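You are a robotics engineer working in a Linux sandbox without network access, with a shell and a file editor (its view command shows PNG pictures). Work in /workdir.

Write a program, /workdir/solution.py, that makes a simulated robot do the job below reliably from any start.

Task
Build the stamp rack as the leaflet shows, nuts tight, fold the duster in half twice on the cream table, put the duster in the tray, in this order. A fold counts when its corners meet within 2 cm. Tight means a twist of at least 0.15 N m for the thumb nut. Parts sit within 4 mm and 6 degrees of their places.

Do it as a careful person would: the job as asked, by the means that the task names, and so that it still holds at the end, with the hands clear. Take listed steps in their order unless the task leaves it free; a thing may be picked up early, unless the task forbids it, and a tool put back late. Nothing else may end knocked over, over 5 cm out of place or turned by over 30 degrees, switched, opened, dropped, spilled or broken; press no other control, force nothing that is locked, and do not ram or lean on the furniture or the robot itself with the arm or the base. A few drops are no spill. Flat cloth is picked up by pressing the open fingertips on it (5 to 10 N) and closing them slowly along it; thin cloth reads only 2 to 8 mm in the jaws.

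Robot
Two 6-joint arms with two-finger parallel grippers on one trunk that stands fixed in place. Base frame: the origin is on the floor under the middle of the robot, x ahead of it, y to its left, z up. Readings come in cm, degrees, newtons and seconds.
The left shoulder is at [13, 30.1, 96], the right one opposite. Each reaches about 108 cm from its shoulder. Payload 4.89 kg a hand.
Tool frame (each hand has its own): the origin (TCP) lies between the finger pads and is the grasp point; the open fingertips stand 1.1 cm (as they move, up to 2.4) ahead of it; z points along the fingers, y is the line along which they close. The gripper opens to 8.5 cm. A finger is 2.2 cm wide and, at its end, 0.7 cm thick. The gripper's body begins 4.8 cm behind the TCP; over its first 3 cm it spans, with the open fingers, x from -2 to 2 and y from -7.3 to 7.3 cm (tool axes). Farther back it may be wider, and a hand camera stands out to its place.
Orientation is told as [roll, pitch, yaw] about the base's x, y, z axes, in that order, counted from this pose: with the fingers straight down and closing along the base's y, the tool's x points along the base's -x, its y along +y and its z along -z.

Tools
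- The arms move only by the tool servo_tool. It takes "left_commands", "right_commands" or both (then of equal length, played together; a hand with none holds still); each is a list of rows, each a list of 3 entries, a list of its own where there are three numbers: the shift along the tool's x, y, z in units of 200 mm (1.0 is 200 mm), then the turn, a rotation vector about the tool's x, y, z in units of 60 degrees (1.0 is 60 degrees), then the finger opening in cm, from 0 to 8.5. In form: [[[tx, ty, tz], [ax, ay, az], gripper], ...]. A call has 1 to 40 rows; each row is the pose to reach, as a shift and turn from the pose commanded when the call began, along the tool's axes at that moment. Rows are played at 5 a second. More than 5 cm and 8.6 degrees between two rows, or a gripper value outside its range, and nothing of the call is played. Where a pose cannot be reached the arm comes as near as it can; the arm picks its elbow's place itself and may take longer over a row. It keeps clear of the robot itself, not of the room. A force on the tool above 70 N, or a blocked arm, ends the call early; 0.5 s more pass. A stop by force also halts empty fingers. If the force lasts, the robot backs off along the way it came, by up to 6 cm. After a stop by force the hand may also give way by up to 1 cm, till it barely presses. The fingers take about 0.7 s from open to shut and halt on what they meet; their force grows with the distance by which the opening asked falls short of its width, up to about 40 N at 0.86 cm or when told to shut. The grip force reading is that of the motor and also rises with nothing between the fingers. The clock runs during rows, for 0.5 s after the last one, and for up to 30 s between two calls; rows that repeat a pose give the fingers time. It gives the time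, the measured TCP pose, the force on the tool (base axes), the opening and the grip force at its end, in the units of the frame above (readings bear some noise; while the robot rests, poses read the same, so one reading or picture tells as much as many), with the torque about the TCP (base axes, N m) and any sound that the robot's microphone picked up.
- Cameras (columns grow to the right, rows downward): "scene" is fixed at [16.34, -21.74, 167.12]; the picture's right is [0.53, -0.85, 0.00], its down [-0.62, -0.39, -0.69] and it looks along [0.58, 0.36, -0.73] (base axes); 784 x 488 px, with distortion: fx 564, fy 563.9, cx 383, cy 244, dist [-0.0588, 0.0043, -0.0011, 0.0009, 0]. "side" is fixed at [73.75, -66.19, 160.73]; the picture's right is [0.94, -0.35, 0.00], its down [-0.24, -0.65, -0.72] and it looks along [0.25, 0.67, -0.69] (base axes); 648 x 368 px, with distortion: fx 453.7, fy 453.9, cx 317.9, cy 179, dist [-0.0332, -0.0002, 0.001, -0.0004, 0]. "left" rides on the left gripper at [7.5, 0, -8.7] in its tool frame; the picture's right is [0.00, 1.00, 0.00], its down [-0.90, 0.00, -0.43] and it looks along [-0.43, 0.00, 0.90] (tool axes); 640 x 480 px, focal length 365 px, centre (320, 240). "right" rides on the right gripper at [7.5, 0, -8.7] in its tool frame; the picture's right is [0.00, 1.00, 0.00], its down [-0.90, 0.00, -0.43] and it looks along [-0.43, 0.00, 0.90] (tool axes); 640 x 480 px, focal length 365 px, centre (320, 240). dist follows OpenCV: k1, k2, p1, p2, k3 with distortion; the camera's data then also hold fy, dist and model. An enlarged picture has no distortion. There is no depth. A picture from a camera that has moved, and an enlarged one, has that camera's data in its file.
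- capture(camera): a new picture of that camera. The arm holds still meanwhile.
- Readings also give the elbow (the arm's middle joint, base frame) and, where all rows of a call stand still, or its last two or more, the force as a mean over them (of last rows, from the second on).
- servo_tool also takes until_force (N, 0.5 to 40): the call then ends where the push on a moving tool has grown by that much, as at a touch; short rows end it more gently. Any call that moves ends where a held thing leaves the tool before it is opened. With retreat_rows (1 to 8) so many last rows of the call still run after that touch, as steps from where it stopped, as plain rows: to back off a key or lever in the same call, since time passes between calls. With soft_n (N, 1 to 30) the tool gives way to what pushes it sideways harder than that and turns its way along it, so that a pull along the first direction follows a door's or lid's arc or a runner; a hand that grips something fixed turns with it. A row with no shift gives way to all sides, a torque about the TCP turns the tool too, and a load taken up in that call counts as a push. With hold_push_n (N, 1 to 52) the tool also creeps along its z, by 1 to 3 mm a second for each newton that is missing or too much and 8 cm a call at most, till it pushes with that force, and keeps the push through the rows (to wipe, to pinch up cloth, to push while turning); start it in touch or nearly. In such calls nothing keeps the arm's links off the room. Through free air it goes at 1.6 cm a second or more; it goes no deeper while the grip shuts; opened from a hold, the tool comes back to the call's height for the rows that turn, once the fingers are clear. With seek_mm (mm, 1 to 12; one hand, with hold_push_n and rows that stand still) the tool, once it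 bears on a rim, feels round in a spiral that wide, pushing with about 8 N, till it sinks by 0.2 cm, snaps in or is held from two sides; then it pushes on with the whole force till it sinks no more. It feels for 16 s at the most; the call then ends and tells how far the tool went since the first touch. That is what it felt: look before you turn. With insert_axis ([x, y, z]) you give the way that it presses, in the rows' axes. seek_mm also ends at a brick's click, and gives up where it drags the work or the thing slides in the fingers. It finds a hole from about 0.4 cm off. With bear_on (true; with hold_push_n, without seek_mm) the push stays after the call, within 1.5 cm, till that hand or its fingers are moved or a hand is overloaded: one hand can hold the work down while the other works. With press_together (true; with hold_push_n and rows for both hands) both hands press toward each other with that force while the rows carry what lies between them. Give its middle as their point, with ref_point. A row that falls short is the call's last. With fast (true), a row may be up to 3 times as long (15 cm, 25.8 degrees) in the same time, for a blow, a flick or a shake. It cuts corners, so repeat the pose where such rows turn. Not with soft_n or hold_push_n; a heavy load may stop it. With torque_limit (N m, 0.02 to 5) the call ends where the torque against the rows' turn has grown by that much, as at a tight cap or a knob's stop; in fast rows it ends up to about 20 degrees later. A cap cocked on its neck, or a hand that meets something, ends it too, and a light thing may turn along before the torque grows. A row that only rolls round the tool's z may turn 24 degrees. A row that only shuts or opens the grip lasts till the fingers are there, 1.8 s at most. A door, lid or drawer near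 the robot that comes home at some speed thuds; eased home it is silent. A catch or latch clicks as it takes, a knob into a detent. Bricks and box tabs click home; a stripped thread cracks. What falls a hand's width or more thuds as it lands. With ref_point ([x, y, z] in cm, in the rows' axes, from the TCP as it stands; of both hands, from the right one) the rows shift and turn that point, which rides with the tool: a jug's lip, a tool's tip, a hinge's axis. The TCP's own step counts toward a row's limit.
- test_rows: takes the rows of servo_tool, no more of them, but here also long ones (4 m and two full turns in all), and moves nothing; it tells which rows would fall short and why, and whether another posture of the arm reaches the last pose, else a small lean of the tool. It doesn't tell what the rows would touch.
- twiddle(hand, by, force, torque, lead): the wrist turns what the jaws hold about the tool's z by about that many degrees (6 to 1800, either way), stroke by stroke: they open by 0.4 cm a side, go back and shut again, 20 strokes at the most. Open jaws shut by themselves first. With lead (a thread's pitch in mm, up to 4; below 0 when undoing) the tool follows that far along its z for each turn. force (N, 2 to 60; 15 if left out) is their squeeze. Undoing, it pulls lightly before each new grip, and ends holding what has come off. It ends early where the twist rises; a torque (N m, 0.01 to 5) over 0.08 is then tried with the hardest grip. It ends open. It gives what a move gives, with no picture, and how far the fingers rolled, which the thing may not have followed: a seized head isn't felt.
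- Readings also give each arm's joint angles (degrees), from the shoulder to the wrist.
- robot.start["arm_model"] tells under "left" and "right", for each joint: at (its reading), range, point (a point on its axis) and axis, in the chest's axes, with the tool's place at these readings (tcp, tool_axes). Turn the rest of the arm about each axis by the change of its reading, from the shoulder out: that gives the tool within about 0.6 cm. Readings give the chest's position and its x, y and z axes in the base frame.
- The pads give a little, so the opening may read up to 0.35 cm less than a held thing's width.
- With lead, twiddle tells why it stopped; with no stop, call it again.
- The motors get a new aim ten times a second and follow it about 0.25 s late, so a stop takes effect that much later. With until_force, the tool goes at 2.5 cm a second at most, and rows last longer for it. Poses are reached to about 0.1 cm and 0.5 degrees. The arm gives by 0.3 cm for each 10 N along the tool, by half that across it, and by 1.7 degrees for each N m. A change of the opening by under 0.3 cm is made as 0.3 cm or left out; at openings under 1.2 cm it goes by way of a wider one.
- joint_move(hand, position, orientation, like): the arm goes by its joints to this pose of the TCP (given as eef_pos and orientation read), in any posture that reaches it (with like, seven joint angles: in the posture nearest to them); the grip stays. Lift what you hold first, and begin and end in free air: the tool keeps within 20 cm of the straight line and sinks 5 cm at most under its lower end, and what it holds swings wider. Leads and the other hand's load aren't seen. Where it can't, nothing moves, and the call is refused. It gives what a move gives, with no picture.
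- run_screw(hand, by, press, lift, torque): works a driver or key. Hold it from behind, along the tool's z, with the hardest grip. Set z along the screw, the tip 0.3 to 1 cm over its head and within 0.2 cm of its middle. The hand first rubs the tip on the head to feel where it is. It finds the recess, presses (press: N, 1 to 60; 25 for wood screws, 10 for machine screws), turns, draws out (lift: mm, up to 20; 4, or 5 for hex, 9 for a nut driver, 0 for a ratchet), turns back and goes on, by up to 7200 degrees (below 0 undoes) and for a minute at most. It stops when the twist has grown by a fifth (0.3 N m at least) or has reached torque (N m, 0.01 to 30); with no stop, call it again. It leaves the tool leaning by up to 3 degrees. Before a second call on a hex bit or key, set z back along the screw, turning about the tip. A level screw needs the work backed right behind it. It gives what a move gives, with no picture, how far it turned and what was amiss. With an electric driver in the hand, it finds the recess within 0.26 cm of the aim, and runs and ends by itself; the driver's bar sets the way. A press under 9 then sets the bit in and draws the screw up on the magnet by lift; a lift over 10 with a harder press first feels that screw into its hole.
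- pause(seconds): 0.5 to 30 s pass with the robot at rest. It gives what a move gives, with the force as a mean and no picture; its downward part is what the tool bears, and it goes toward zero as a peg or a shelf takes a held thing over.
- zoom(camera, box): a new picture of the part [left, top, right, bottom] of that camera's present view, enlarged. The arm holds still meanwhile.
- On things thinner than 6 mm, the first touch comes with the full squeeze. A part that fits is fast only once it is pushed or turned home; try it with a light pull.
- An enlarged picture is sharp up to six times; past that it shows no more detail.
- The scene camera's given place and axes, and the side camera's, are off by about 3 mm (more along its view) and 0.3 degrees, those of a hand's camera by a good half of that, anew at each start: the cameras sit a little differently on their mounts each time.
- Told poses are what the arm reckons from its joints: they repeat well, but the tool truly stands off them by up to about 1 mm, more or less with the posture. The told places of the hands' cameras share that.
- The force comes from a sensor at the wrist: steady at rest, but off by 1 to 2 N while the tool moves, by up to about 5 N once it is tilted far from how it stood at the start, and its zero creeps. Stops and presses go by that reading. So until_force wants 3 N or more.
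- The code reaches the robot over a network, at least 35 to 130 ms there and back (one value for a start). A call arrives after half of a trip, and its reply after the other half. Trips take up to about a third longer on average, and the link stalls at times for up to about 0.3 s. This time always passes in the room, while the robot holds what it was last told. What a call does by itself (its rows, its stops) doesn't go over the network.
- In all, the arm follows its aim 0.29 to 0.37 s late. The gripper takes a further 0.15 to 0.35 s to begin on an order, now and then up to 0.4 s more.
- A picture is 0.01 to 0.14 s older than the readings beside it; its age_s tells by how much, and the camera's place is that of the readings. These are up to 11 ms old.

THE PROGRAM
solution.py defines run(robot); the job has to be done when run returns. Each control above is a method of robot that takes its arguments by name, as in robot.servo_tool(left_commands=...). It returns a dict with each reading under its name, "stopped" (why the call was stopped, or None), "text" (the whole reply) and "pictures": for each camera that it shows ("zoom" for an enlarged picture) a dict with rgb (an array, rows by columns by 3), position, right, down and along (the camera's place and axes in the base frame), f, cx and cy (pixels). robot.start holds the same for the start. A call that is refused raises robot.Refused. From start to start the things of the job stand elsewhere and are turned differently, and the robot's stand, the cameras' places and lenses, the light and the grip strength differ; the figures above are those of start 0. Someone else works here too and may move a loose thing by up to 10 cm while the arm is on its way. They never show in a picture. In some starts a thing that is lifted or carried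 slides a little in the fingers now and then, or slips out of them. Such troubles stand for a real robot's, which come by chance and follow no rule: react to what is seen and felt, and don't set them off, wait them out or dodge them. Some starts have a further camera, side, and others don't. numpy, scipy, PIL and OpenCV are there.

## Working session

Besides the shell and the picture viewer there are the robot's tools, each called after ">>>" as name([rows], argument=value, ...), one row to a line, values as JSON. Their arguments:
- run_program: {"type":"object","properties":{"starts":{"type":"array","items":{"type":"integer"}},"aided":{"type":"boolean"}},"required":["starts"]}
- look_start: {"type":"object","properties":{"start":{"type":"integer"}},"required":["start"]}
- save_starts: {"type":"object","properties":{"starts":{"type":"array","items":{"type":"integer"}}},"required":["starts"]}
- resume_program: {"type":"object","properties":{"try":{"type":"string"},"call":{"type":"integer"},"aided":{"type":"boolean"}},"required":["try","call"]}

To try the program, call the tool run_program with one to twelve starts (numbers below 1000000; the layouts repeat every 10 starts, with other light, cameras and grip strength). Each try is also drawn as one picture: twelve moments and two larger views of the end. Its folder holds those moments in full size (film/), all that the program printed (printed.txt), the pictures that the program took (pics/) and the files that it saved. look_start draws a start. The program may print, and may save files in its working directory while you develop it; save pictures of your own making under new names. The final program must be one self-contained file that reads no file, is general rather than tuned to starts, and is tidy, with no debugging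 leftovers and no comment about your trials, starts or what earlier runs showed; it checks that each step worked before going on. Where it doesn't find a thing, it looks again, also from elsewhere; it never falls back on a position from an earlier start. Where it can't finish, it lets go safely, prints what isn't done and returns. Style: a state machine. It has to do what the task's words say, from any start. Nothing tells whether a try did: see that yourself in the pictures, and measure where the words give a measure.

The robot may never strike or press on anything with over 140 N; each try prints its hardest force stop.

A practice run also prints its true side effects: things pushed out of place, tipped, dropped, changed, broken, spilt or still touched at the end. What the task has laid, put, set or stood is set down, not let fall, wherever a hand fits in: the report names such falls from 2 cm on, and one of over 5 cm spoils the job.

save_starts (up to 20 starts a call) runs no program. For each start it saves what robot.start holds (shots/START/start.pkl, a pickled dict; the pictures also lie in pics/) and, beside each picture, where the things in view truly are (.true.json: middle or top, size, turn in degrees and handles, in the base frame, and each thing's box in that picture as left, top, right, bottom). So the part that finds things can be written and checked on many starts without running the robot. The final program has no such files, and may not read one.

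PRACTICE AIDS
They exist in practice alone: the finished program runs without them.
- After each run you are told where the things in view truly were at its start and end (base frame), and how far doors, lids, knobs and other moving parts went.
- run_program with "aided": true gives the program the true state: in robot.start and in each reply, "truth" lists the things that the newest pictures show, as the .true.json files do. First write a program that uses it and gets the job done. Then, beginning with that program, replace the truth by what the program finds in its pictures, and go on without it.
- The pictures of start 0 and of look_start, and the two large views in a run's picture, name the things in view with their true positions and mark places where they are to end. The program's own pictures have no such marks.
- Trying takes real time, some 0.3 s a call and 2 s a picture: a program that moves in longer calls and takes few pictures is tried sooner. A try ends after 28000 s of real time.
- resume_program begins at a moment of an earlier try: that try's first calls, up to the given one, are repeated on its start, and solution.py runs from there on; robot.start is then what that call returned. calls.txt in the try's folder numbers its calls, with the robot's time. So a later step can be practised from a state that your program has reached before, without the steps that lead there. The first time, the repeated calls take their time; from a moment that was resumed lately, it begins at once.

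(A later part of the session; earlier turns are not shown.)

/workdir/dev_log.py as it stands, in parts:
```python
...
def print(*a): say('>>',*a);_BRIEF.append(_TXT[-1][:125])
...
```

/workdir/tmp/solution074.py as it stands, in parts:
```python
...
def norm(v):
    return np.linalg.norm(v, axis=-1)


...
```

>>> run_program(starts=[216,217,218,219,220,221,222,223,224,225,226,227])

```text
start 216: the program ran to its end; ended at 948 s after 505 calls; force stops 0; side effects: none; picture: runs/074_start216/film.png
truly, at the start (base frame, cm): stamp rack base middle [92.4, 40.3, 75.1], turned -77.0 degrees; small ink pad middle [91.9, 64.5, 74.8], turned -65.0 degrees; rack post middle [81.5, 64.0, 80.0], turned -90.0 degrees; rack post middle [81.5, 46.0, 80.0], turned -90.0 degrees; slotted bar middle [67.5, 55.0, 76.9], turned -90.0 degrees; round stamp middle [80.5, 55.0, 78.5], turned -90.0 degrees; round stamp middle [69.5, 72.3, 76.9], turned 36.0 degrees; round stamp middle [80.5, 59.6, 78.5], turned -90.0 degrees; thumb nut middle [75.0, 64.5, 76.3], turned 90.0 degrees; thumb nut middle [77.7, 35.4, 74.7], turned -25.0 degrees; stamp knob middle [76.5, 72.7, 75.1], turned 9.0 degrees; stamp knob middle [74.0, 55.0, 76.7], turned 90.0 degrees; stamp knob middle [90.6, 69.9, 75.2], turned -154.0 degrees; duster middle [83.9, 16.7, 75.8], its own corners [[79.1, 6.0, 74.1], [74.8, 15.0, 74.7], [89.9, 22.7, 74.1], [93.0, 15.7, 74.1]], 31% lying open; cream table top [98.5, 24.0, 74.0], turned -90.0 degrees; duster tray top [78.1, -15.1, 74.4], turned -103.0 degrees
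truly, at the end (base frame, cm): stamp rack base middle [92.0, 40.3, 75.1], turned -77.0 degrees; small ink pad middle [92.0, 40.3, 76.4], turned -77.0 degrees; rack post middle [90.0, 48.8, 80.2], turned -78.0 degrees; rack post middle [93.9, 31.7, 80.2], turned -79.0 degrees; slotted bar middle [91.8, 40.2, 84.7], turned -77.0 degrees; round stamp middle [90.9, 45.1, 83.2], turned -74.0 degrees; round stamp middle [92.0, 40.2, 83.2], turned -74.0 degrees; round stamp middle [93.1, 35.3, 83.2], turned -75.0 degrees; thumb nut middle [90.0, 48.8, 85.7], turned 73.0 degrees; thumb nut middle [94.0, 31.7, 85.7], turned -33.0 degrees; stamp knob middle [90.9, 45.1, 86.4], turned -99.0 degrees; stamp knob middle [92.0, 40.2, 86.4], turned -2.0 degrees; stamp knob middle [93.1, 35.3, 86.4], turned -136.0 degrees; duster middle [80.1, -14.7, 74.8], its own corners [[73.7, -22.6, 74.8], [73.8, -22.6, 74.7], [74.1, -22.7, 74.5], [73.2, -22.2, 75.3]], 26% lying open; cream table top [98.5, 24.0, 74.0], turned -90.0 degrees; duster tray top [78.1, -15.1, 74.4], turned -103.0 degrees
The job is done.

start 217: the program ran to its end; ended at 1247 s after 643 calls; force stops 0; side effects: none; picture: runs/074_start217/film.png
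truly, at the start (base frame, cm): stamp rack base middle [91.1, 51.8, 75.1], turned -93.0 degrees; small ink pad middle [90.8, 69.1, 74.8], turned -94.0 degrees; rack post middle [81.5, 69.0, 80.0], turned -90.0 degrees; rack post middle [81.5, 51.0, 80.0], turned -90.0 degrees; slotted bar middle [67.5, 60.0, 76.9], turned -90.0 degrees; round stamp middle [80.5, 60.0, 78.5], turned -90.0 degrees; round stamp middle [61.3, 59.9, 76.9], turned 66.0 degrees; round stamp middle [80.5, 64.6, 78.5], turned -90.0 degrees; thumb nut middle [93.1, 76.1, 74.7], turned 141.0 degrees; thumb nut middle [82.5, 54.9, 76.3], turned 74.0 degrees; stamp knob middle [78.8, 43.3, 75.1], turned 36.0 degrees; stamp knob middle [74.0, 60.0, 76.7], turned 90.0 degrees; stamp knob middle [77.8, 77.2, 75.1], turned -104.0 degrees; duster middle [85.2, 24.9, 75.8], its own corners [[79.4, 17.8, 74.1], [76.5, 26.5, 74.6], [91.5, 30.0, 74.1], [90.5, 14.0, 74.1]], 33% lying open; cream table top [98.5, 29.0, 74.0], turned -90.0 degrees; duster tray top [80.0, -9.5, 74.4], turned -87.0 degrees
truly, at the end (base frame, cm): stamp rack base middle [90.6, 52.0, 75.1], turned -93.0 degrees; small ink pad middle [90.6, 52.0, 76.4], turned -93.0 degrees; rack post middle [91.1, 60.8, 80.2], turned -96.0 degrees; rack post middle [90.1, 43.2, 80.2], turned -95.0 degrees; slotted bar middle [90.3, 52.1, 84.7], turned -93.0 degrees; round stamp middle [90.9, 56.9, 83.2], turned -90.0 degrees; round stamp middle [90.6, 51.9, 83.2], turned -90.0 degrees; round stamp middle [90.4, 47.0, 83.2], turned -91.0 degrees; thumb nut middle [91.1, 60.8, 85.7], turned 90.0 degrees; thumb nut middle [90.1, 43.2, 85.7], turned 86.0 degrees; stamp knob middle [90.9, 56.9, 86.4], turned 108.0 degrees; stamp knob middle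 [90.6, 51.9, 86.4], turned 144.0 degrees; stamp knob middle [90.4, 47.0, 86.4], turned -48.0 degrees; duster middle [83.1, -8.4, 74.8], its own corners [[78.4, -17.6, 74.5], [77.9, -16.6, 75.6], [78.3, -17.0, 75.0], [77.9, -17.2, 74.8]], 26% lying open; cream table top [98.5, 29.0, 74.0], turned -90.0 degrees; duster tray top [80.0, -9.5, 74.4], turned -87.0 degrees
fold_once: the folded duster is out of shape (36.0 by 12.5 cm)
The job is done.

start 218: the program ran to its end; ended at 1361 s after 734 calls; force stops 0; side effects: none; picture: runs/074_start218/film.png
truly, at the start (base frame, cm): stamp rack base middle [94.6, 53.1, 75.1], turned -90.0 degrees; small ink pad middle [90.1, 70.1, 74.8], turned -88.0 degrees; rack post middle [81.5, 74.0, 80.0], turned -90.0 degrees; rack post middle [81.5, 56.0, 80.0], turned -90.0 degrees; slotted bar middle [67.5, 65.0, 76.9], turned -90.0 degrees; round stamp middle [80.5, 65.0, 78.5], turned -90.0 degrees; round stamp middle [76.0, 50.6, 76.9], turned -86.0 degrees; round stamp middle [80.5, 69.6, 78.5], turned -90.0 degrees; thumb nut middle [91.9, 79.8, 74.7], turned -64.0 degrees; thumb nut middle [60.9, 66.4, 74.7], turned 48.0 degrees; stamp knob middle [68.1, 79.3, 75.1], turned 76.0 degrees; stamp knob middle [74.0, 65.0, 76.7], turned 90.0 degrees; stamp knob middle [84.4, 82.6, 75.1], turned -4.0 degrees; duster middle [78.7, 22.1, 76.0], its own corners [[72.4, 17.9, 74.1], [71.4, 27.4, 75.8], [83.4, 24.0, 74.1], [86.2, 13.7, 74.1]], 31% lying open; cream table top [98.5, 34.0, 74.0], turned -90.0 degrees; duster tray top [76.2, -5.1, 74.4], turned -70.0 degrees
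truly, at the end (base frame, cm): stamp rack base middle [91.1, 54.4, 75.1], turned -90.0 degrees; small ink pad middle [91.1, 54.4, 76.4], turned 90.0 degrees; rack post middle [91.1, 63.2, 80.2], turned -92.0 degrees; rack post middle [91.1, 45.6, 80.2], turned -92.0 degrees; slotted bar middle [90.9, 54.4, 84.7], turned -89.0 degrees; round stamp middle [91.0, 59.3, 83.2], turned -85.0 degrees; round stamp middle [91.2, 54.3, 83.2], turned -86.0 degrees; round stamp middle [91.1, 49.3, 83.2], turned -87.0 degrees; thumb nut middle [91.1, 63.2, 85.7], turned -119.0 degrees; thumb nut middle [91.1, 45.6, 85.7], turned 2.0 degrees; stamp knob middle [91.2, 54.3, 86.4], turned 77.0 degrees; stamp knob middle [91.0, 59.3, 86.4], turned 150.0 degrees; stamp knob middle [91.1, 49.3, 86.4], turned -100.0 degrees; duster middle [78.3, -4.1, 74.8], its own corners [[76.5, -14.0, 75.3], [76.8, -14.3, 74.7], [77.0, -14.0, 74.5], [76.3, -14.0, 75.8]], 27% lying open; cream table top [98.5, 34.0, 74.0], turned -90.0 degrees; duster tray top [76.7, -5.6, 74.4], turned -72.0 degrees
assemble: the pad is no longer where it was
assemble: the pad does not go into the base
fold_once: the folded duster is out of shape (36.7 by 12.3 cm)
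The job is done.

start 219: the program ran to its end; ended at 1330 s after 675 calls; force stops 0; side effects: none; picture: runs/074_start219/film.png
truly, at the start (base frame, cm): stamp rack base middle [93.0, 42.6, 75.1], turned -104.0 degrees; small ink pad middle [90.2, 64.2, 74.8], turned -74.0 degrees; rack post middle [81.5, 64.0, 80.0], turned -90.0 degrees; rack post middle [81.5, 46.0, 80.0], turned -90.0 degrees; slotted bar middle [67.5, 55.0, 76.9], turned -90.0 degrees; round stamp middle [80.5, 55.0, 78.5], turned -90.0 degrees; round stamp middle [74.0, 39.4, 76.9], turned 53.0 degrees; round stamp middle [80.5, 59.6, 78.5], turned -90.0 degrees; thumb nut middle [77.6, 65.6, 76.3], turned 49.0 degrees; thumb nut middle [88.7, 73.3, 74.7], turned 46.0 degrees; stamp knob middle [81.2, 37.2, 75.1], turned 55.0 degrees; stamp knob middle [74.0, 55.0, 76.7], turned 90.0 degrees; stamp knob middle [99.5, 67.4, 75.1], turned -52.0 degrees; duster middle [86.3, 14.2, 75.4], its own corners [[81.3, 7.6, 74.1], [78.2, 16.0, 76.4], [91.8, 19.6, 74.1], [96.5, 11.1, 74.1]], 32% lying open; cream table top [98.5, 24.0, 74.0], turned -90.0 degrees; duster tray top [81.6, -14.4, 74.4], turned -73.0 degrees
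truly, at the end (base frame, cm): stamp rack base middle [92.5, 42.9, 75.1], turned -103.0 degrees; small ink pad middle [92.5, 42.9, 76.4], turned -103.0 degrees; rack post middle [94.5, 51.4, 80.2], turned -105.0 degrees; rack post middle [90.5, 34.3, 80.2], turned -105.0 degrees; slotted bar middle [92.3, 42.9, 84.7], turned -103.0 degrees; round stamp middle [93.6, 47.7, 83.2], turned -100.0 degrees; round stamp middle [92.6, 42.8, 83.2], turned -100.0 degrees; round stamp middle [91.4, 37.9, 83.2], turned -101.0 degrees; thumb nut middle [94.5, 51.4, 85.7], turned 36.0 degrees; thumb nut middle [90.5, 34.3, 85.7], turned -43.0 degrees; stamp knob middle [93.6, 47.7, 86.4], turned 132.0 degrees; stamp knob middle [92.6, 42.8, 86.4], turned 152.0 degrees; stamp knob middle [91.4, 37.9, 86.4], turned -6.0 degrees; duster middle [83.5, -13.1, 74.8], its own corners [[81.2, -22.9, 74.5], [81.3, -22.6, 76.0], [81.0, -22.9, 74.8], [81.0, -22.9, 74.6]], 27% lying open; cream table top [98.5, 24.0, 74.0], turned -90.0 degrees; duster tray top [81.6, -14.4, 74.4], turned -73.0 degrees
assemble: the fingers did not get the red stamp squarely
fold_twice: a corner of the folded duster stands off the others
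The job is done.

start 220: the program ran to its end; ended at 952 s after 528 calls; force stops 0; side effects: none; picture: runs/074_start220/film.png
truly, at the start (base frame, cm): stamp rack base middle [90.7, 48.0, 75.1], turned -90.0 degrees; small ink pad middle [90.5, 68.0, 74.8], turned -90.0 degrees; rack post middle [81.5, 69.0, 80.0], turned -90.0 degrees; rack post middle [81.5, 51.0, 80.0], turned -90.0 degrees; slotted bar middle [67.5, 60.0, 76.9], turned -90.0 degrees; round stamp middle [80.5, 60.0, 78.5], turned -90.0 degrees; round stamp middle [73.7, 43.9, 76.9], turned -76.0 degrees; round stamp middle [80.5, 64.6, 78.5], turned -90.0 degrees; thumb nut middle [83.6, 73.4, 74.7], turned -115.0 degrees; thumb nut middle [62.2, 51.2, 74.7], turned -169.0 degrees; stamp knob middle [87.6, 62.7, 75.1], turned -34.0 degrees; stamp knob middle [74.0, 60.0, 76.7], turned 90.0 degrees; stamp knob middle [76.1, 52.8, 76.7], turned -120.0 degrees; duster middle [82.4, 24.0, 75.9], its own corners [[76.5, 17.2, 74.1], [73.1, 26.1, 75.0], [86.7, 27.1, 74.1], [90.4, 15.4, 74.1]], 32% lying open; cream table top [98.5, 29.0, 74.0], turned -90.0 degrees; duster tray top [82.2, -10.0, 74.4], turned -65.0 degrees
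truly, at the end (base frame, cm): stamp rack base middle [90.5, 48.1, 75.1], turned -90.0 degrees; small ink pad middle [90.4, 48.2, 76.4], turned -90.0 degrees; rack post middle [90.5, 56.9, 80.2], turned -92.0 degrees; rack post middle [90.5, 39.4, 80.2], turned -92.0 degrees; slotted bar middle [90.3, 48.1, 84.7], turned -90.0 degrees; round stamp middle [90.6, 53.1, 83.2], turned -87.0 degrees; round stamp middle [90.5, 48.1, 83.2], turned -89.0 degrees; round stamp middle [90.6, 43.0, 83.2], turned -88.0 degrees; thumb nut middle [90.5, 56.9, 85.7], turned 153.0 degrees; thumb nut middle [90.5, 39.4, 85.7], turned 176.0 degrees; stamp knob middle [90.6, 43.0, 86.4], turned 85.0 degrees; stamp knob middle [90.6, 53.1, 86.4], turned 149.0 degrees; stamp knob middle [90.5, 48.1, 86.4], turned -45.0 degrees; duster middle [84.5, -8.0, 74.8], its own corners [[83.1, -17.8, 74.9], [83.3, -18.3, 74.8], [83.6, -18.0, 74.5], [82.6, -17.9, 75.2]], 26% lying open; cream table top [98.5, 29.0, 74.0], turned -90.0 degrees; duster tray top [82.2, -10.0, 74.4], turned -65.0 degrees
assemble: the fingers did not get the red stamp squarely
The job is done.

start 221: the program ran to its end; ended at 1008 s after 530 calls; force stops 0; side effects: none; picture: runs/074_start221/film.png
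truly, at the start (base frame, cm): stamp rack base middle [95.4, 47.2, 75.1], turned -90.0 degrees; small ink pad middle [97.6, 65.9, 74.8], turned -70.0 degrees; rack post middle [86.5, 64.0, 80.0], turned -90.0 degrees; rack post middle [86.5, 46.0, 80.0], turned -90.0 degrees; slotted bar middle [72.5, 55.0, 76.9], turned -90.0 degrees; round stamp middle [85.5, 55.0, 78.5], turned -90.0 degrees; round stamp middle [78.8, 63.8, 78.5], turned 44.0 degrees; round stamp middle [85.5, 59.6, 78.5], turned -90.0 degrees; thumb nut middle [74.1, 39.8, 74.7], turned 69.0 degrees; thumb nut middle [85.4, 39.1, 74.7], turned -44.0 degrees; stamp knob middle [97.0, 71.2, 75.1], turned 21.0 degrees; stamp knob middle [79.0, 55.0, 76.7], turned 90.0 degrees; stamp knob middle [65.2, 52.0, 75.1], turned -142.0 degrees; duster middle [83.2, 11.2, 75.8], its own corners [[77.2, 2.0, 74.1], [75.5, 13.2, 75.9], [88.6, 15.6, 74.1], [93.4, 7.1, 74.4]], 29% lying open; cream table top [103.5, 24.0, 74.0], turned -90.0 degrees; duster tray top [81.7, -15.4, 74.4], turned -84.0 degrees
truly, at the end (base frame, cm): stamp rack base middle [93.3, 45.0, 75.1], turned -89.0 degrees; small ink pad middle [93.4, 45.0, 76.4], turned 91.0 degrees; rack post middle [93.2, 53.8, 80.2], turned -91.0 degrees; rack post middle [93.5, 36.2, 80.2], turned -91.0 degrees; slotted bar middle [93.1, 45.0, 84.7], turned -89.0 degrees; round stamp middle [93.3, 50.0, 83.2], turned -89.0 degrees; round stamp middle [93.4, 45.1, 83.2], turned -92.0 degrees; round stamp middle [93.3, 39.9, 83.2], turned -86.0 degrees; thumb nut middle [93.5, 36.2, 85.7], turned -22.0 degrees; thumb nut middle [93.2, 53.8, 85.7], turned -60.0 degrees; stamp knob middle [93.3, 39.9, 86.4], turned 96.0 degrees; stamp knob middle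 [93.3, 50.0, 86.4], turned 166.0 degrees; stamp knob middle [93.4, 45.1, 86.4], turned -81.0 degrees; duster middle [84.4, -14.5, 74.9], its own corners [[80.2, -23.6, 74.7], [79.4, -23.3, 74.7], [79.4, -23.2, 74.5], [79.6, -23.3, 75.4]], 26% lying open; cream table top [103.5, 24.0, 74.0], turned -90.0 degrees; duster tray top [81.7, -15.4, 74.4], turned -84.0 degrees
assemble: the fingers did not get the green stamp squarely
lift_duster: the duster is not in the fingers
The job is done.

start 222: the program ran to its end; ended at 946 s after 517 calls; force stops 0; side effects: none; picture: runs/074_start222/film.png
truly, at the start (base frame, cm): stamp rack base middle [94.9, 41.6, 75.1], turned -91.0 degrees; small ink pad middle [89.6, 62.4, 74.8], turned -101.0 degrees; rack post middle [81.5, 64.0, 80.0], turned -90.0 degrees; rack post middle [81.5, 46.0, 80.0], turned -90.0 degrees; slotted bar middle [67.5, 55.0, 76.9], turned -90.0 degrees; round stamp middle [80.5, 55.0, 78.5], turned -90.0 degrees; round stamp middle [86.8, 53.0, 75.4], turned -180.0 degrees; round stamp middle [80.5, 59.6, 78.5], turned -90.0 degrees; thumb nut middle [71.3, 68.7, 75.2], turned 179.0 degrees; thumb nut middle [88.4, 72.0, 74.7], turned -73.0 degrees; stamp knob middle [76.8, 43.4, 76.7], turned 3.0 degrees; stamp knob middle [74.0, 55.0, 76.7], turned 90.0 degrees; stamp knob middle [60.2, 53.9, 75.1], turned 81.0 degrees; duster middle [86.0, 9.7, 76.0], its own corners [[78.9, 2.6, 74.1], [79.4, 14.1, 76.5], [92.1, 12.5, 74.1], [92.6, 1.4, 74.2]], 29% lying open; cream table top [98.5, 24.0, 74.0], turned -90.0 degrees; duster tray top [77.7, -13.9, 74.4], turned -51.0 degrees
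truly, at the end (base frame, cm): stamp rack base middle [94.7, 41.8, 75.1], turned -91.0 degrees; small ink pad middle [94.6, 41.8, 76.4], turned -91.0 degrees; rack post middle [94.8, 50.6, 80.2], turned -93.0 degrees; rack post middle [94.5, 33.0, 80.2], turned -92.0 degrees; slotted bar middle [94.5, 41.9, 84.7], turned -90.0 degrees; round stamp middle [94.8, 46.8, 83.2], turned -86.0 degrees; round stamp middle [94.8, 41.8, 83.2], turned -90.0 degrees; round stamp middle [94.8, 36.7, 83.2], turned -86.0 degrees; thumb nut middle [94.8, 50.6, 85.7], turned 149.0 degrees; thumb nut middle [94.6, 33.0, 85.7], turned -119.0 degrees; stamp knob middle [94.8, 46.8, 86.4], turned 79.0 degrees; stamp knob middle [94.8, 36.7, 86.4], turned 166.0 degrees; stamp knob middle [94.8, 41.8, 86.4], turned 141.0 degrees; duster middle [78.7, -11.2, 74.8], its own corners [[80.6, -21.2, 74.5], [81.2, -21.1, 75.7], [81.5, -21.2, 74.8], [80.6, -21.2, 74.7]], 27% lying open; cream table top [98.5, 24.0, 74.0], turned -90.0 degrees; duster tray top [77.6, -13.9, 74.4], turned -51.0 degrees
The job is done.

start 223: the program ran to its end; ended at 1296 s after 671 calls; force stops 0; side effects: none; picture: runs/074_start223/film.png
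truly, at the start (base frame, cm): stamp rack base middle [98.6, 39.3, 75.1], turned -97.0 degrees; small ink pad middle [95.9, 57.0, 74.8], turned -95.0 degrees; rack post middle [86.5, 59.0, 80.0], turned -90.0 degrees; rack post middle [86.5, 41.0, 80.0], turned -90.0 degrees; slotted bar middle [72.5, 50.0, 76.9], turned -90.0 degrees; round stamp middle [85.5, 50.0, 78.5], turned -90.0 degrees; round stamp middle [75.9, 35.8, 76.9], turned -66.0 degrees; round stamp middle [85.5, 54.6, 78.5], turned -90.0 degrees; thumb nut middle [88.6, 34.5, 74.7], turned 10.0 degrees; thumb nut middle [79.2, 63.9, 75.2], turned -6.0 degrees; stamp knob middle [82.5, 31.0, 75.1], turned 129.0 degrees; stamp knob middle [79.0, 50.0, 76.7], turned 90.0 degrees; stamp knob middle [94.5, 63.5, 75.1], turned 15.0 degrees; duster middle [92.5, 12.8, 75.7], its own corners [[87.4, 2.7, 74.1], [84.5, 14.2, 76.2], [95.0, 18.3, 74.1], [104.7, 8.1, 74.5]], 36% lying open; cream table top [103.5, 19.0, 74.0], turned -90.0 degrees; duster tray top [85.1, -16.9, 74.4], turned -79.0 degrees
truly, at the end (base frame, cm): stamp rack base middle [94.3, 39.5, 75.1], turned -93.0 degrees; small ink pad middle [94.3, 39.6, 76.4], turned -93.0 degrees; rack post middle [94.8, 48.3, 80.2], turned -95.0 degrees; rack post middle [93.8, 30.7, 80.2], turned -95.0 degrees; slotted bar middle [94.1, 39.5, 84.7], turned -93.0 degrees; round stamp middle [94.5, 44.4, 83.2], turned -90.0 degrees; round stamp middle [94.4, 39.4, 83.2], turned -92.0 degrees; round stamp middle [94.0, 34.4, 83.2], turned -89.0 degrees; thumb nut middle [93.8, 30.7, 85.7], turned 34.0 degrees; thumb nut middle [94.8, 48.3, 85.7], turned -21.0 degrees; stamp knob middle [94.4, 39.4, 86.4], turned -144.0 degrees; stamp knob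 middle [94.5, 44.4, 86.4], turned 163.0 degrees; stamp knob middle [94.0, 34.4, 86.4], turned 87.0 degrees; duster middle [87.0, -14.9, 74.9], its own corners [[84.8, -24.8, 75.5], [84.0, -24.3, 74.5], [84.3, -24.9, 74.9], [83.8, -24.4, 75.4]], 26% lying open; cream table top [103.5, 19.0, 74.0], turned -90.0 degrees; duster tray top [85.1, -16.9, 74.4], turned -79.0 degrees
fold_once: the folded duster is out of shape (35.8 by 12.2 cm)
The job is done.

start 224: the program ran to its end; ended at 1126 s after 611 calls; force stops 0; side effects: none; picture: runs/074_start224/film.png
truly, at the start (base frame, cm): stamp rack base middle [95.8, 41.4, 75.1], turned -93.0 degrees; small ink pad middle [98.2, 61.9, 74.8], turned -83.0 degrees; rack post middle [86.5, 59.0, 80.0], turned -90.0 degrees; rack post middle [86.5, 41.0, 80.0], turned -90.0 degrees; slotted bar middle [72.5, 50.0, 76.9], turned -90.0 degrees; round stamp middle [85.5, 50.0, 78.5], turned -90.0 degrees; round stamp middle [99.4, 65.4, 76.4], turned 156.0 degrees; round stamp middle [85.5, 54.6, 78.5], turned -90.0 degrees; thumb nut middle [82.4, 41.0, 76.3], turned 107.0 degrees; thumb nut middle [64.9, 44.5, 74.7], turned -92.0 degrees; stamp knob middle [87.4, 36.5, 75.1], turned -120.0 degrees; stamp knob middle [79.0, 50.0, 76.7], turned 90.0 degrees; stamp knob middle [72.8, 29.5, 75.2], turned -137.0 degrees; duster middle [86.4, 9.7, 75.6], its own corners [[81.6, 0.6, 74.1], [77.9, 10.7, 74.1], [91.4, 14.9, 74.1], [97.9, 7.7, 74.4]], 33% lying open; cream table top [103.5, 19.0, 74.0], turned -90.0 degrees; duster tray top [86.6, -19.5, 74.4], turned -107.0 degrees
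truly, at the end (base frame, cm): stamp rack base middle [93.9, 42.0, 75.1], turned -90.0 degrees; small ink pad middle [93.9, 41.9, 76.4], turned 89.0 degrees; rack post middle [93.9, 50.7, 80.2], turned -92.0 degrees; rack post middle [93.8, 33.2, 80.2], turned -92.0 degrees; slotted bar middle [93.6, 42.0, 84.7], turned -90.0 degrees; round stamp middle [93.8, 46.9, 83.2], turned -92.0 degrees; round stamp middle [93.8, 42.0, 83.2], turned -90.0 degrees; round stamp middle [93.7, 36.9, 83.2], turned -87.0 degrees; thumb nut middle [93.9, 50.7, 85.7], turned 84.0 degrees; thumb nut middle [93.8, 33.2, 85.7], turned -123.0 degrees; stamp knob middle [93.8, 46.9, 86.4], turned 58.0 degrees; stamp knob middle [93.8, 42.0, 86.4], turned 165.0 degrees; stamp knob middle [93.7, 36.9, 86.4], turned 68.0 degrees; duster middle [89.5, -19.4, 74.8], its own corners [[82.0, -26.3, 74.5], [82.0, -25.5, 75.9], [82.0, -26.0, 75.2], [81.8, -26.2, 74.6]], 27% lying open; cream table top [103.5, 19.0, 74.0], turned -90.0 degrees; duster tray top [86.6, -19.5, 74.4], turned -107.0 degrees
The job is done.

start 225: the program ran to its end; ended at 1012 s after 543 calls; force stops 0; side effects: none; picture: runs/074_start225/film.png
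truly, at the start (base frame, cm): stamp rack base middle [91.3, 39.4, 75.1], turned -89.0 degrees; small ink pad middle [92.0, 58.9, 74.8], turned -76.0 degrees; rack post middle [81.5, 59.0, 80.0], turned -90.0 degrees; rack post middle [81.5, 41.0, 80.0], turned -90.0 degrees; slotted bar middle [67.5, 50.0, 76.9], turned -90.0 degrees; round stamp middle [80.5, 50.0, 78.5], turned -90.0 degrees; round stamp middle [85.2, 36.6, 75.6], turned -54.0 degrees; round stamp middle [80.5, 54.6, 78.5], turned -90.0 degrees; thumb nut middle [73.3, 64.3, 74.7], turned 36.0 degrees; thumb nut middle [95.7, 61.8, 74.7], turned -127.0 degrees; stamp knob middle [74.6, 31.4, 75.1], turned 179.0 degrees; stamp knob middle [74.0, 50.0, 76.7], turned 90.0 degrees; stamp knob middle [90.6, 52.9, 75.1], turned 164.0 degrees; duster middle [81.3, 7.0, 75.7], its own corners [[70.6, 1.3, 74.1], [73.6, 13.3, 75.0], [87.1, 8.0, 74.1], [81.7, -0.1, 76.6]], 34% lying open; cream table top [98.5, 19.0, 74.0], turned -90.0 degrees; duster tray top [78.1, -20.2, 74.4], turned -84.0 degrees
truly, at the end (base frame, cm): stamp rack base middle [91.0, 39.6, 75.1], turned -88.0 degrees; small ink pad middle [91.0, 39.6, 76.4], turned -89.0 degrees; rack post middle [90.8, 48.4, 80.2], turned -90.0 degrees; rack post middle [91.3, 30.9, 80.2], turned -90.0 degrees; slotted bar middle [90.8, 39.6, 84.7], turned -88.0 degrees; round stamp middle [90.8, 44.7, 83.2], turned -85.0 degrees; round stamp middle [91.0, 39.6, 83.2], turned -85.0 degrees; round stamp middle [91.2, 34.6, 83.2], turned -86.0 degrees; thumb nut middle [91.3, 30.9, 85.7], turned -69.0 degrees; thumb nut middle [90.8, 48.4, 85.7], turned -144.0 degrees; stamp knob middle [90.8, 44.7, 86.4], turned -90.0 degrees; stamp knob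 middle [91.2, 34.6, 86.4], turned 166.0 degrees; stamp knob middle [91.0, 39.6, 86.4], turned -173.0 degrees; duster middle [80.4, -18.8, 74.8], its own corners [[76.7, -28.1, 74.5], [76.6, -28.0, 75.5], [76.7, -28.2, 74.9], [76.5, -28.3, 74.7]], 26% lying open; cream table top [98.5, 19.0, 74.0], turned -90.0 degrees; duster tray top [78.1, -20.2, 74.4], turned -84.0 degrees
place_base: the knob slipped out of the fingers
The job is done.

start 226: the program ran to its end; ended at 914 s after 485 calls; force stops 0; side effects: none; picture: runs/074_start226/film.png
truly, at the start (base frame, cm): stamp rack base middle [92.4, 40.3, 75.1], turned -77.0 degrees; small ink pad middle [91.9, 64.5, 74.8], turned -65.0 degrees; rack post middle [81.5, 64.0, 80.0], turned -90.0 degrees; rack post middle [81.5, 46.0, 80.0], turned -90.0 degrees; slotted bar middle [67.5, 55.0, 76.9], turned -90.0 degrees; round stamp middle [80.5, 55.0, 78.5], turned -90.0 degrees; round stamp middle [69.5, 72.3, 76.9], turned 36.0 degrees; round stamp middle [80.5, 59.6, 78.5], turned -90.0 degrees; thumb nut middle [75.0, 64.5, 76.3], turned 90.0 degrees; thumb nut middle [77.7, 35.4, 74.7], turned -25.0 degrees; stamp knob middle [76.5, 72.7, 75.1], turned 9.0 degrees; stamp knob middle [74.0, 55.0, 76.7], turned 90.0 degrees; stamp knob middle [90.6, 69.9, 75.2], turned -154.0 degrees; duster middle [83.9, 16.7, 75.8], its own corners [[79.1, 6.0, 74.1], [74.8, 15.0, 74.7], [89.9, 22.7, 74.1], [93.0, 15.7, 74.1]], 31% lying open; cream table top [98.5, 24.0, 74.0], turned -90.0 degrees; duster tray top [78.1, -15.1, 74.4], turned -103.0 degrees
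truly, at the end (base frame, cm): stamp rack base middle [92.0, 40.1, 75.1], turned -77.0 degrees; small ink pad middle [92.0, 40.1, 76.4], turned -77.0 degrees; rack post middle [90.0, 48.6, 80.2], turned -79.0 degrees; rack post middle [94.0, 31.5, 80.2], turned -79.0 degrees; slotted bar middle [91.8, 40.0, 84.7], turned -76.0 degrees; round stamp middle [90.8, 44.9, 83.2], turned -80.0 degrees; round stamp middle [92.1, 40.1, 83.2], turned -74.0 degrees; round stamp middle [93.2, 35.2, 83.2], turned -74.0 degrees; thumb nut middle [90.0, 48.6, 85.7], turned 72.0 degrees; thumb nut middle [94.0, 31.5, 85.7], turned -30.0 degrees; stamp knob middle [90.8, 44.9, 86.4], turned -98.0 degrees; stamp knob middle [92.1, 40.1, 86.4], turned -1.0 degrees; stamp knob middle [93.2, 35.2, 86.4], turned 179.0 degrees; duster middle [81.0, -15.1, 74.8], its own corners [[74.0, -22.4, 74.8], [73.9, -22.4, 74.7], [74.0, -22.2, 74.5], [73.5, -22.2, 75.1]], 26% lying open; cream table top [98.5, 24.0, 74.0], turned -90.0 degrees; duster tray top [78.1, -15.1, 74.4], turned -103.0 degrees
The job is done.

start 227: the program ran to its end; ended at 888 s after 487 calls; force stops 0; side effects: none; picture: runs/074_start227/film.png
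truly, at the start (base frame, cm): stamp rack base middle [91.1, 51.8, 75.1], turned -93.0 degrees; small ink pad middle [90.8, 69.1, 74.8], turned -94.0 degrees; rack post middle [81.5, 69.0, 80.0], turned -90.0 degrees; rack post middle [81.5, 51.0, 80.0], turned -90.0 degrees; slotted bar middle [67.5, 60.0, 76.9], turned -90.0 degrees; round stamp middle [80.5, 60.0, 78.5], turned -90.0 degrees; round stamp middle [61.3, 59.9, 76.9], turned 66.0 degrees; round stamp middle [80.5, 64.6, 78.5], turned -90.0 degrees; thumb nut middle [93.1, 76.1, 74.7], turned 141.0 degrees; thumb nut middle [82.5, 54.9, 76.3], turned 74.0 degrees; stamp knob middle [78.8, 43.3, 75.1], turned 36.0 degrees; stamp knob middle [74.0, 60.0, 76.7], turned 90.0 degrees; stamp knob middle [77.8, 77.2, 75.1], turned -104.0 degrees; duster middle [85.2, 24.9, 75.8], its own corners [[79.4, 17.8, 74.1], [76.5, 26.5, 74.6], [91.5, 30.0, 74.1], [90.5, 14.0, 74.1]], 33% lying open; cream table top [98.5, 29.0, 74.0], turned -90.0 degrees; duster tray top [80.0, -9.5, 74.4], turned -87.0 degrees
truly, at the end (base frame, cm): stamp rack base middle [90.6, 51.9, 75.1], turned -93.0 degrees; small ink pad middle [90.6, 52.0, 76.4], turned -93.0 degrees; rack post middle [91.1, 60.7, 80.2], turned -95.0 degrees; rack post middle [90.1, 43.2, 80.2], turned -94.0 degrees; slotted bar middle [90.3, 52.0, 84.7], turned -93.0 degrees; round stamp middle [90.8, 57.0, 83.2], turned -90.0 degrees; round stamp middle [90.6, 52.0, 83.2], turned -89.0 degrees; round stamp middle [90.3, 46.9, 83.2], turned -89.0 degrees; thumb nut middle [91.1, 60.7, 85.7], turned 92.0 degrees; thumb nut middle [90.1, 43.2, 85.7], turned 84.0 degrees; stamp knob middle [90.8, 57.0, 86.4], turned 109.0 degrees; stamp knob middle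 [90.6, 52.0, 86.4], turned 147.0 degrees; stamp knob middle [90.3, 46.9, 86.4], turned -47.0 degrees; duster middle [82.7, -8.4, 74.8], its own corners [[79.0, -17.6, 74.8], [77.6, -17.2, 75.4], [77.7, -17.4, 74.5], [78.7, -17.5, 75.4]], 27% lying open; cream table top [98.5, 29.0, 74.0], turned -90.0 degrees; duster tray top [80.0, -9.5, 74.4], turned -87.0 degrees
The job is done.
```

```bash
cd /workdir && ls runs/074_start216 runs/074_start216/film && python3 - <<'E'
import numpy as np, itertools
C={216:[[73.7, -22.6, 74.8], [73.8, -22.6, 74.7], [74.1, -22.7, 74.5], [73.2, -22.2, 75.3]],
217:[[78.4, -17.6, 74.5], [77.9, -16.6, 75.6], [78.3, -17.0, 75.0], [77.9, -17.2, 74.8]],
218:[[76.5, -14.0, 75.3], [76.8, -14.3, 74.7], [77.0, -14.0, 74.5], [76.3, -14.0, 75.8]],
219:[[81.2, -22.9, 74.5], [81.3, -22.6, 76.0], [81.0, -22.9, 74.8], [81.0, -22.9, 74.6]],
220:[[83.1, -17.8, 74.9], [83.3, -18.3, 74.8], [83.6, -18.0, 74.5], [82.6, -17.9, 75.2]],
221:[[80.2, -23.6, 74.7], [79.4, -23.3, 74.7], [79.4, -23.2, 74.5], [79.6, -23.3, 75.4]],
222:[[80.6, -21.2, 74.5], [81.2, -21.1, 75.7], [81.5, -21.2, 74.8], [80.6, -21.2, 74.7]],
223:[[84.8, -24.8, 75.5], [84.0, -24.3, 74.5], [84.3, -24.9, 74.9], [83.8, -24.4, 75.4]],
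224:[[82.0, -26.3, 74.5], [82.0, -25.5, 75.9], [82.0, -26.0, 75.2], [81.8, -26.2, 74.6]],
225:[[76.7, -28.1, 74.5], [76.6, -28.0, 75.5], [76.7, -28.2, 74.9], [76.5, -28.3, 74.7]],
226:[[74.0, -22.4, 74.8], [73.9, -22.4, 74.7], [74.0, -22.2, 74.5], [73.5, -22.2, 75.1]],
227:[[79.0, -17.6, 74.8], [77.6, -17.2, 75.4], [77.7, -17.4, 74.5], [78.7, -17.5, 75.4]]}
for k,c in C.items():
    c=np.array(c); print(k, round(max(np.linalg.norm(a-b) for a,b in itertools.combinations(c,2)),2))
E
grep -c . runs/074_start216/calls.txt; grep -i "twiddle" runs/074_start216/calls.txt | head; tail -3 runs/074_start216/calls.txt
```

```text
runs/074_start216:
calls.txt
film
film.png
pics
printed.txt
solution.py

runs/074_start216/film:
00_0s.png
01_48s.png
02_72s.png
03_110s.png
04_161s.png
05_230s.png
06_289s.png
07_405s.png
08_555s.png
09_729s.png
10_811s.png
11_948s.png
216 1.3
217 1.57
218 1.48
219 1.53
220 1.22
221 0.97
222 1.35
223 1.37
224 1.61
225 1.01
226 0.78
227 1.57
505
503 944.8 s servo_tool
504 944.9 s capture
505 947.7 s servo_tool
```

View /workdir/runs/074_start218/film.png

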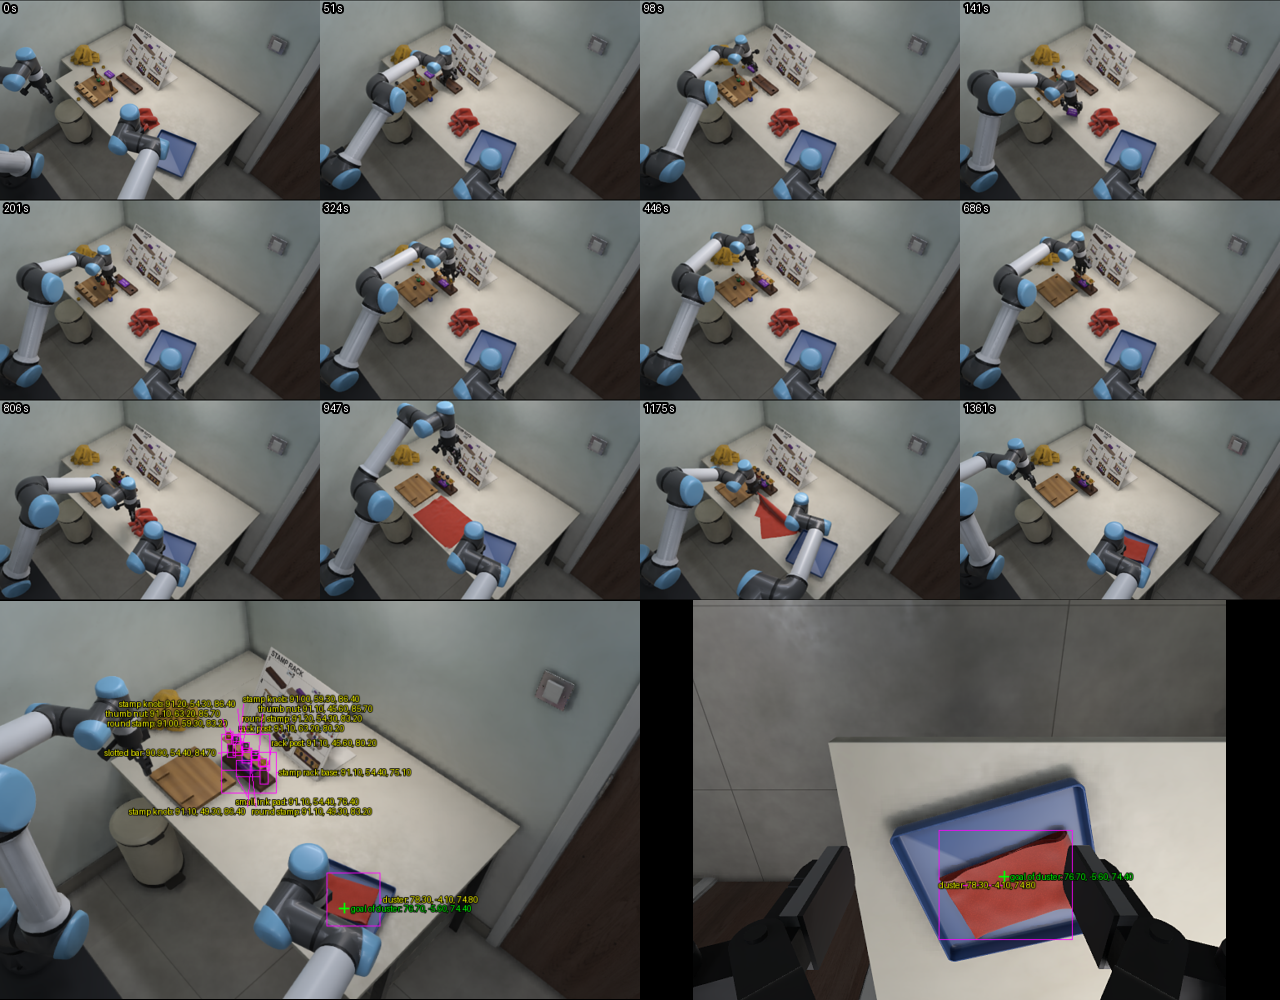

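```bash
cd /workdir && ls runs/074_start216/pics | head -3; ls runs/074_start216/pics | wc -l; python3 - <<'E'
import glob
from PIL import Image, ImageDraw
W=Image.new('RGB',(1600,1500))
for i,s in enumerate(range(216,228)):
    im=Image.open(sorted(glob.glob(f'runs/074_start{s}/film/*.png'))[-1]).convert('RGB').resize((400,250))
    f=Image.open(f'runs/074_start{s}/film.png').convert('RGB').crop((640,600,1280,1000)).resize((400,250))
    ImageDraw.Draw(im).text((5,5),str(s),fill='yellow')
    W.paste(im,((i%2)*800,(i//2)*250)); W.paste(f,((i%2)*800+400,(i//2)*250))
W.save('tmp/ends074.png')
E
grep -n "TIGHT\|AMPLE" solution.py; cmp solution.py runs/074_start216/solution.py && echo same
```

```text
000_left.json
000_left.png
000_right.json
268
1683:TIGHT, AMPLE = 0.2, 0.26
1913:            if bears and self.tighten() > TIGHT:
1936:            if most > AMPLE or most > max(TIGHT, twist):
same
```

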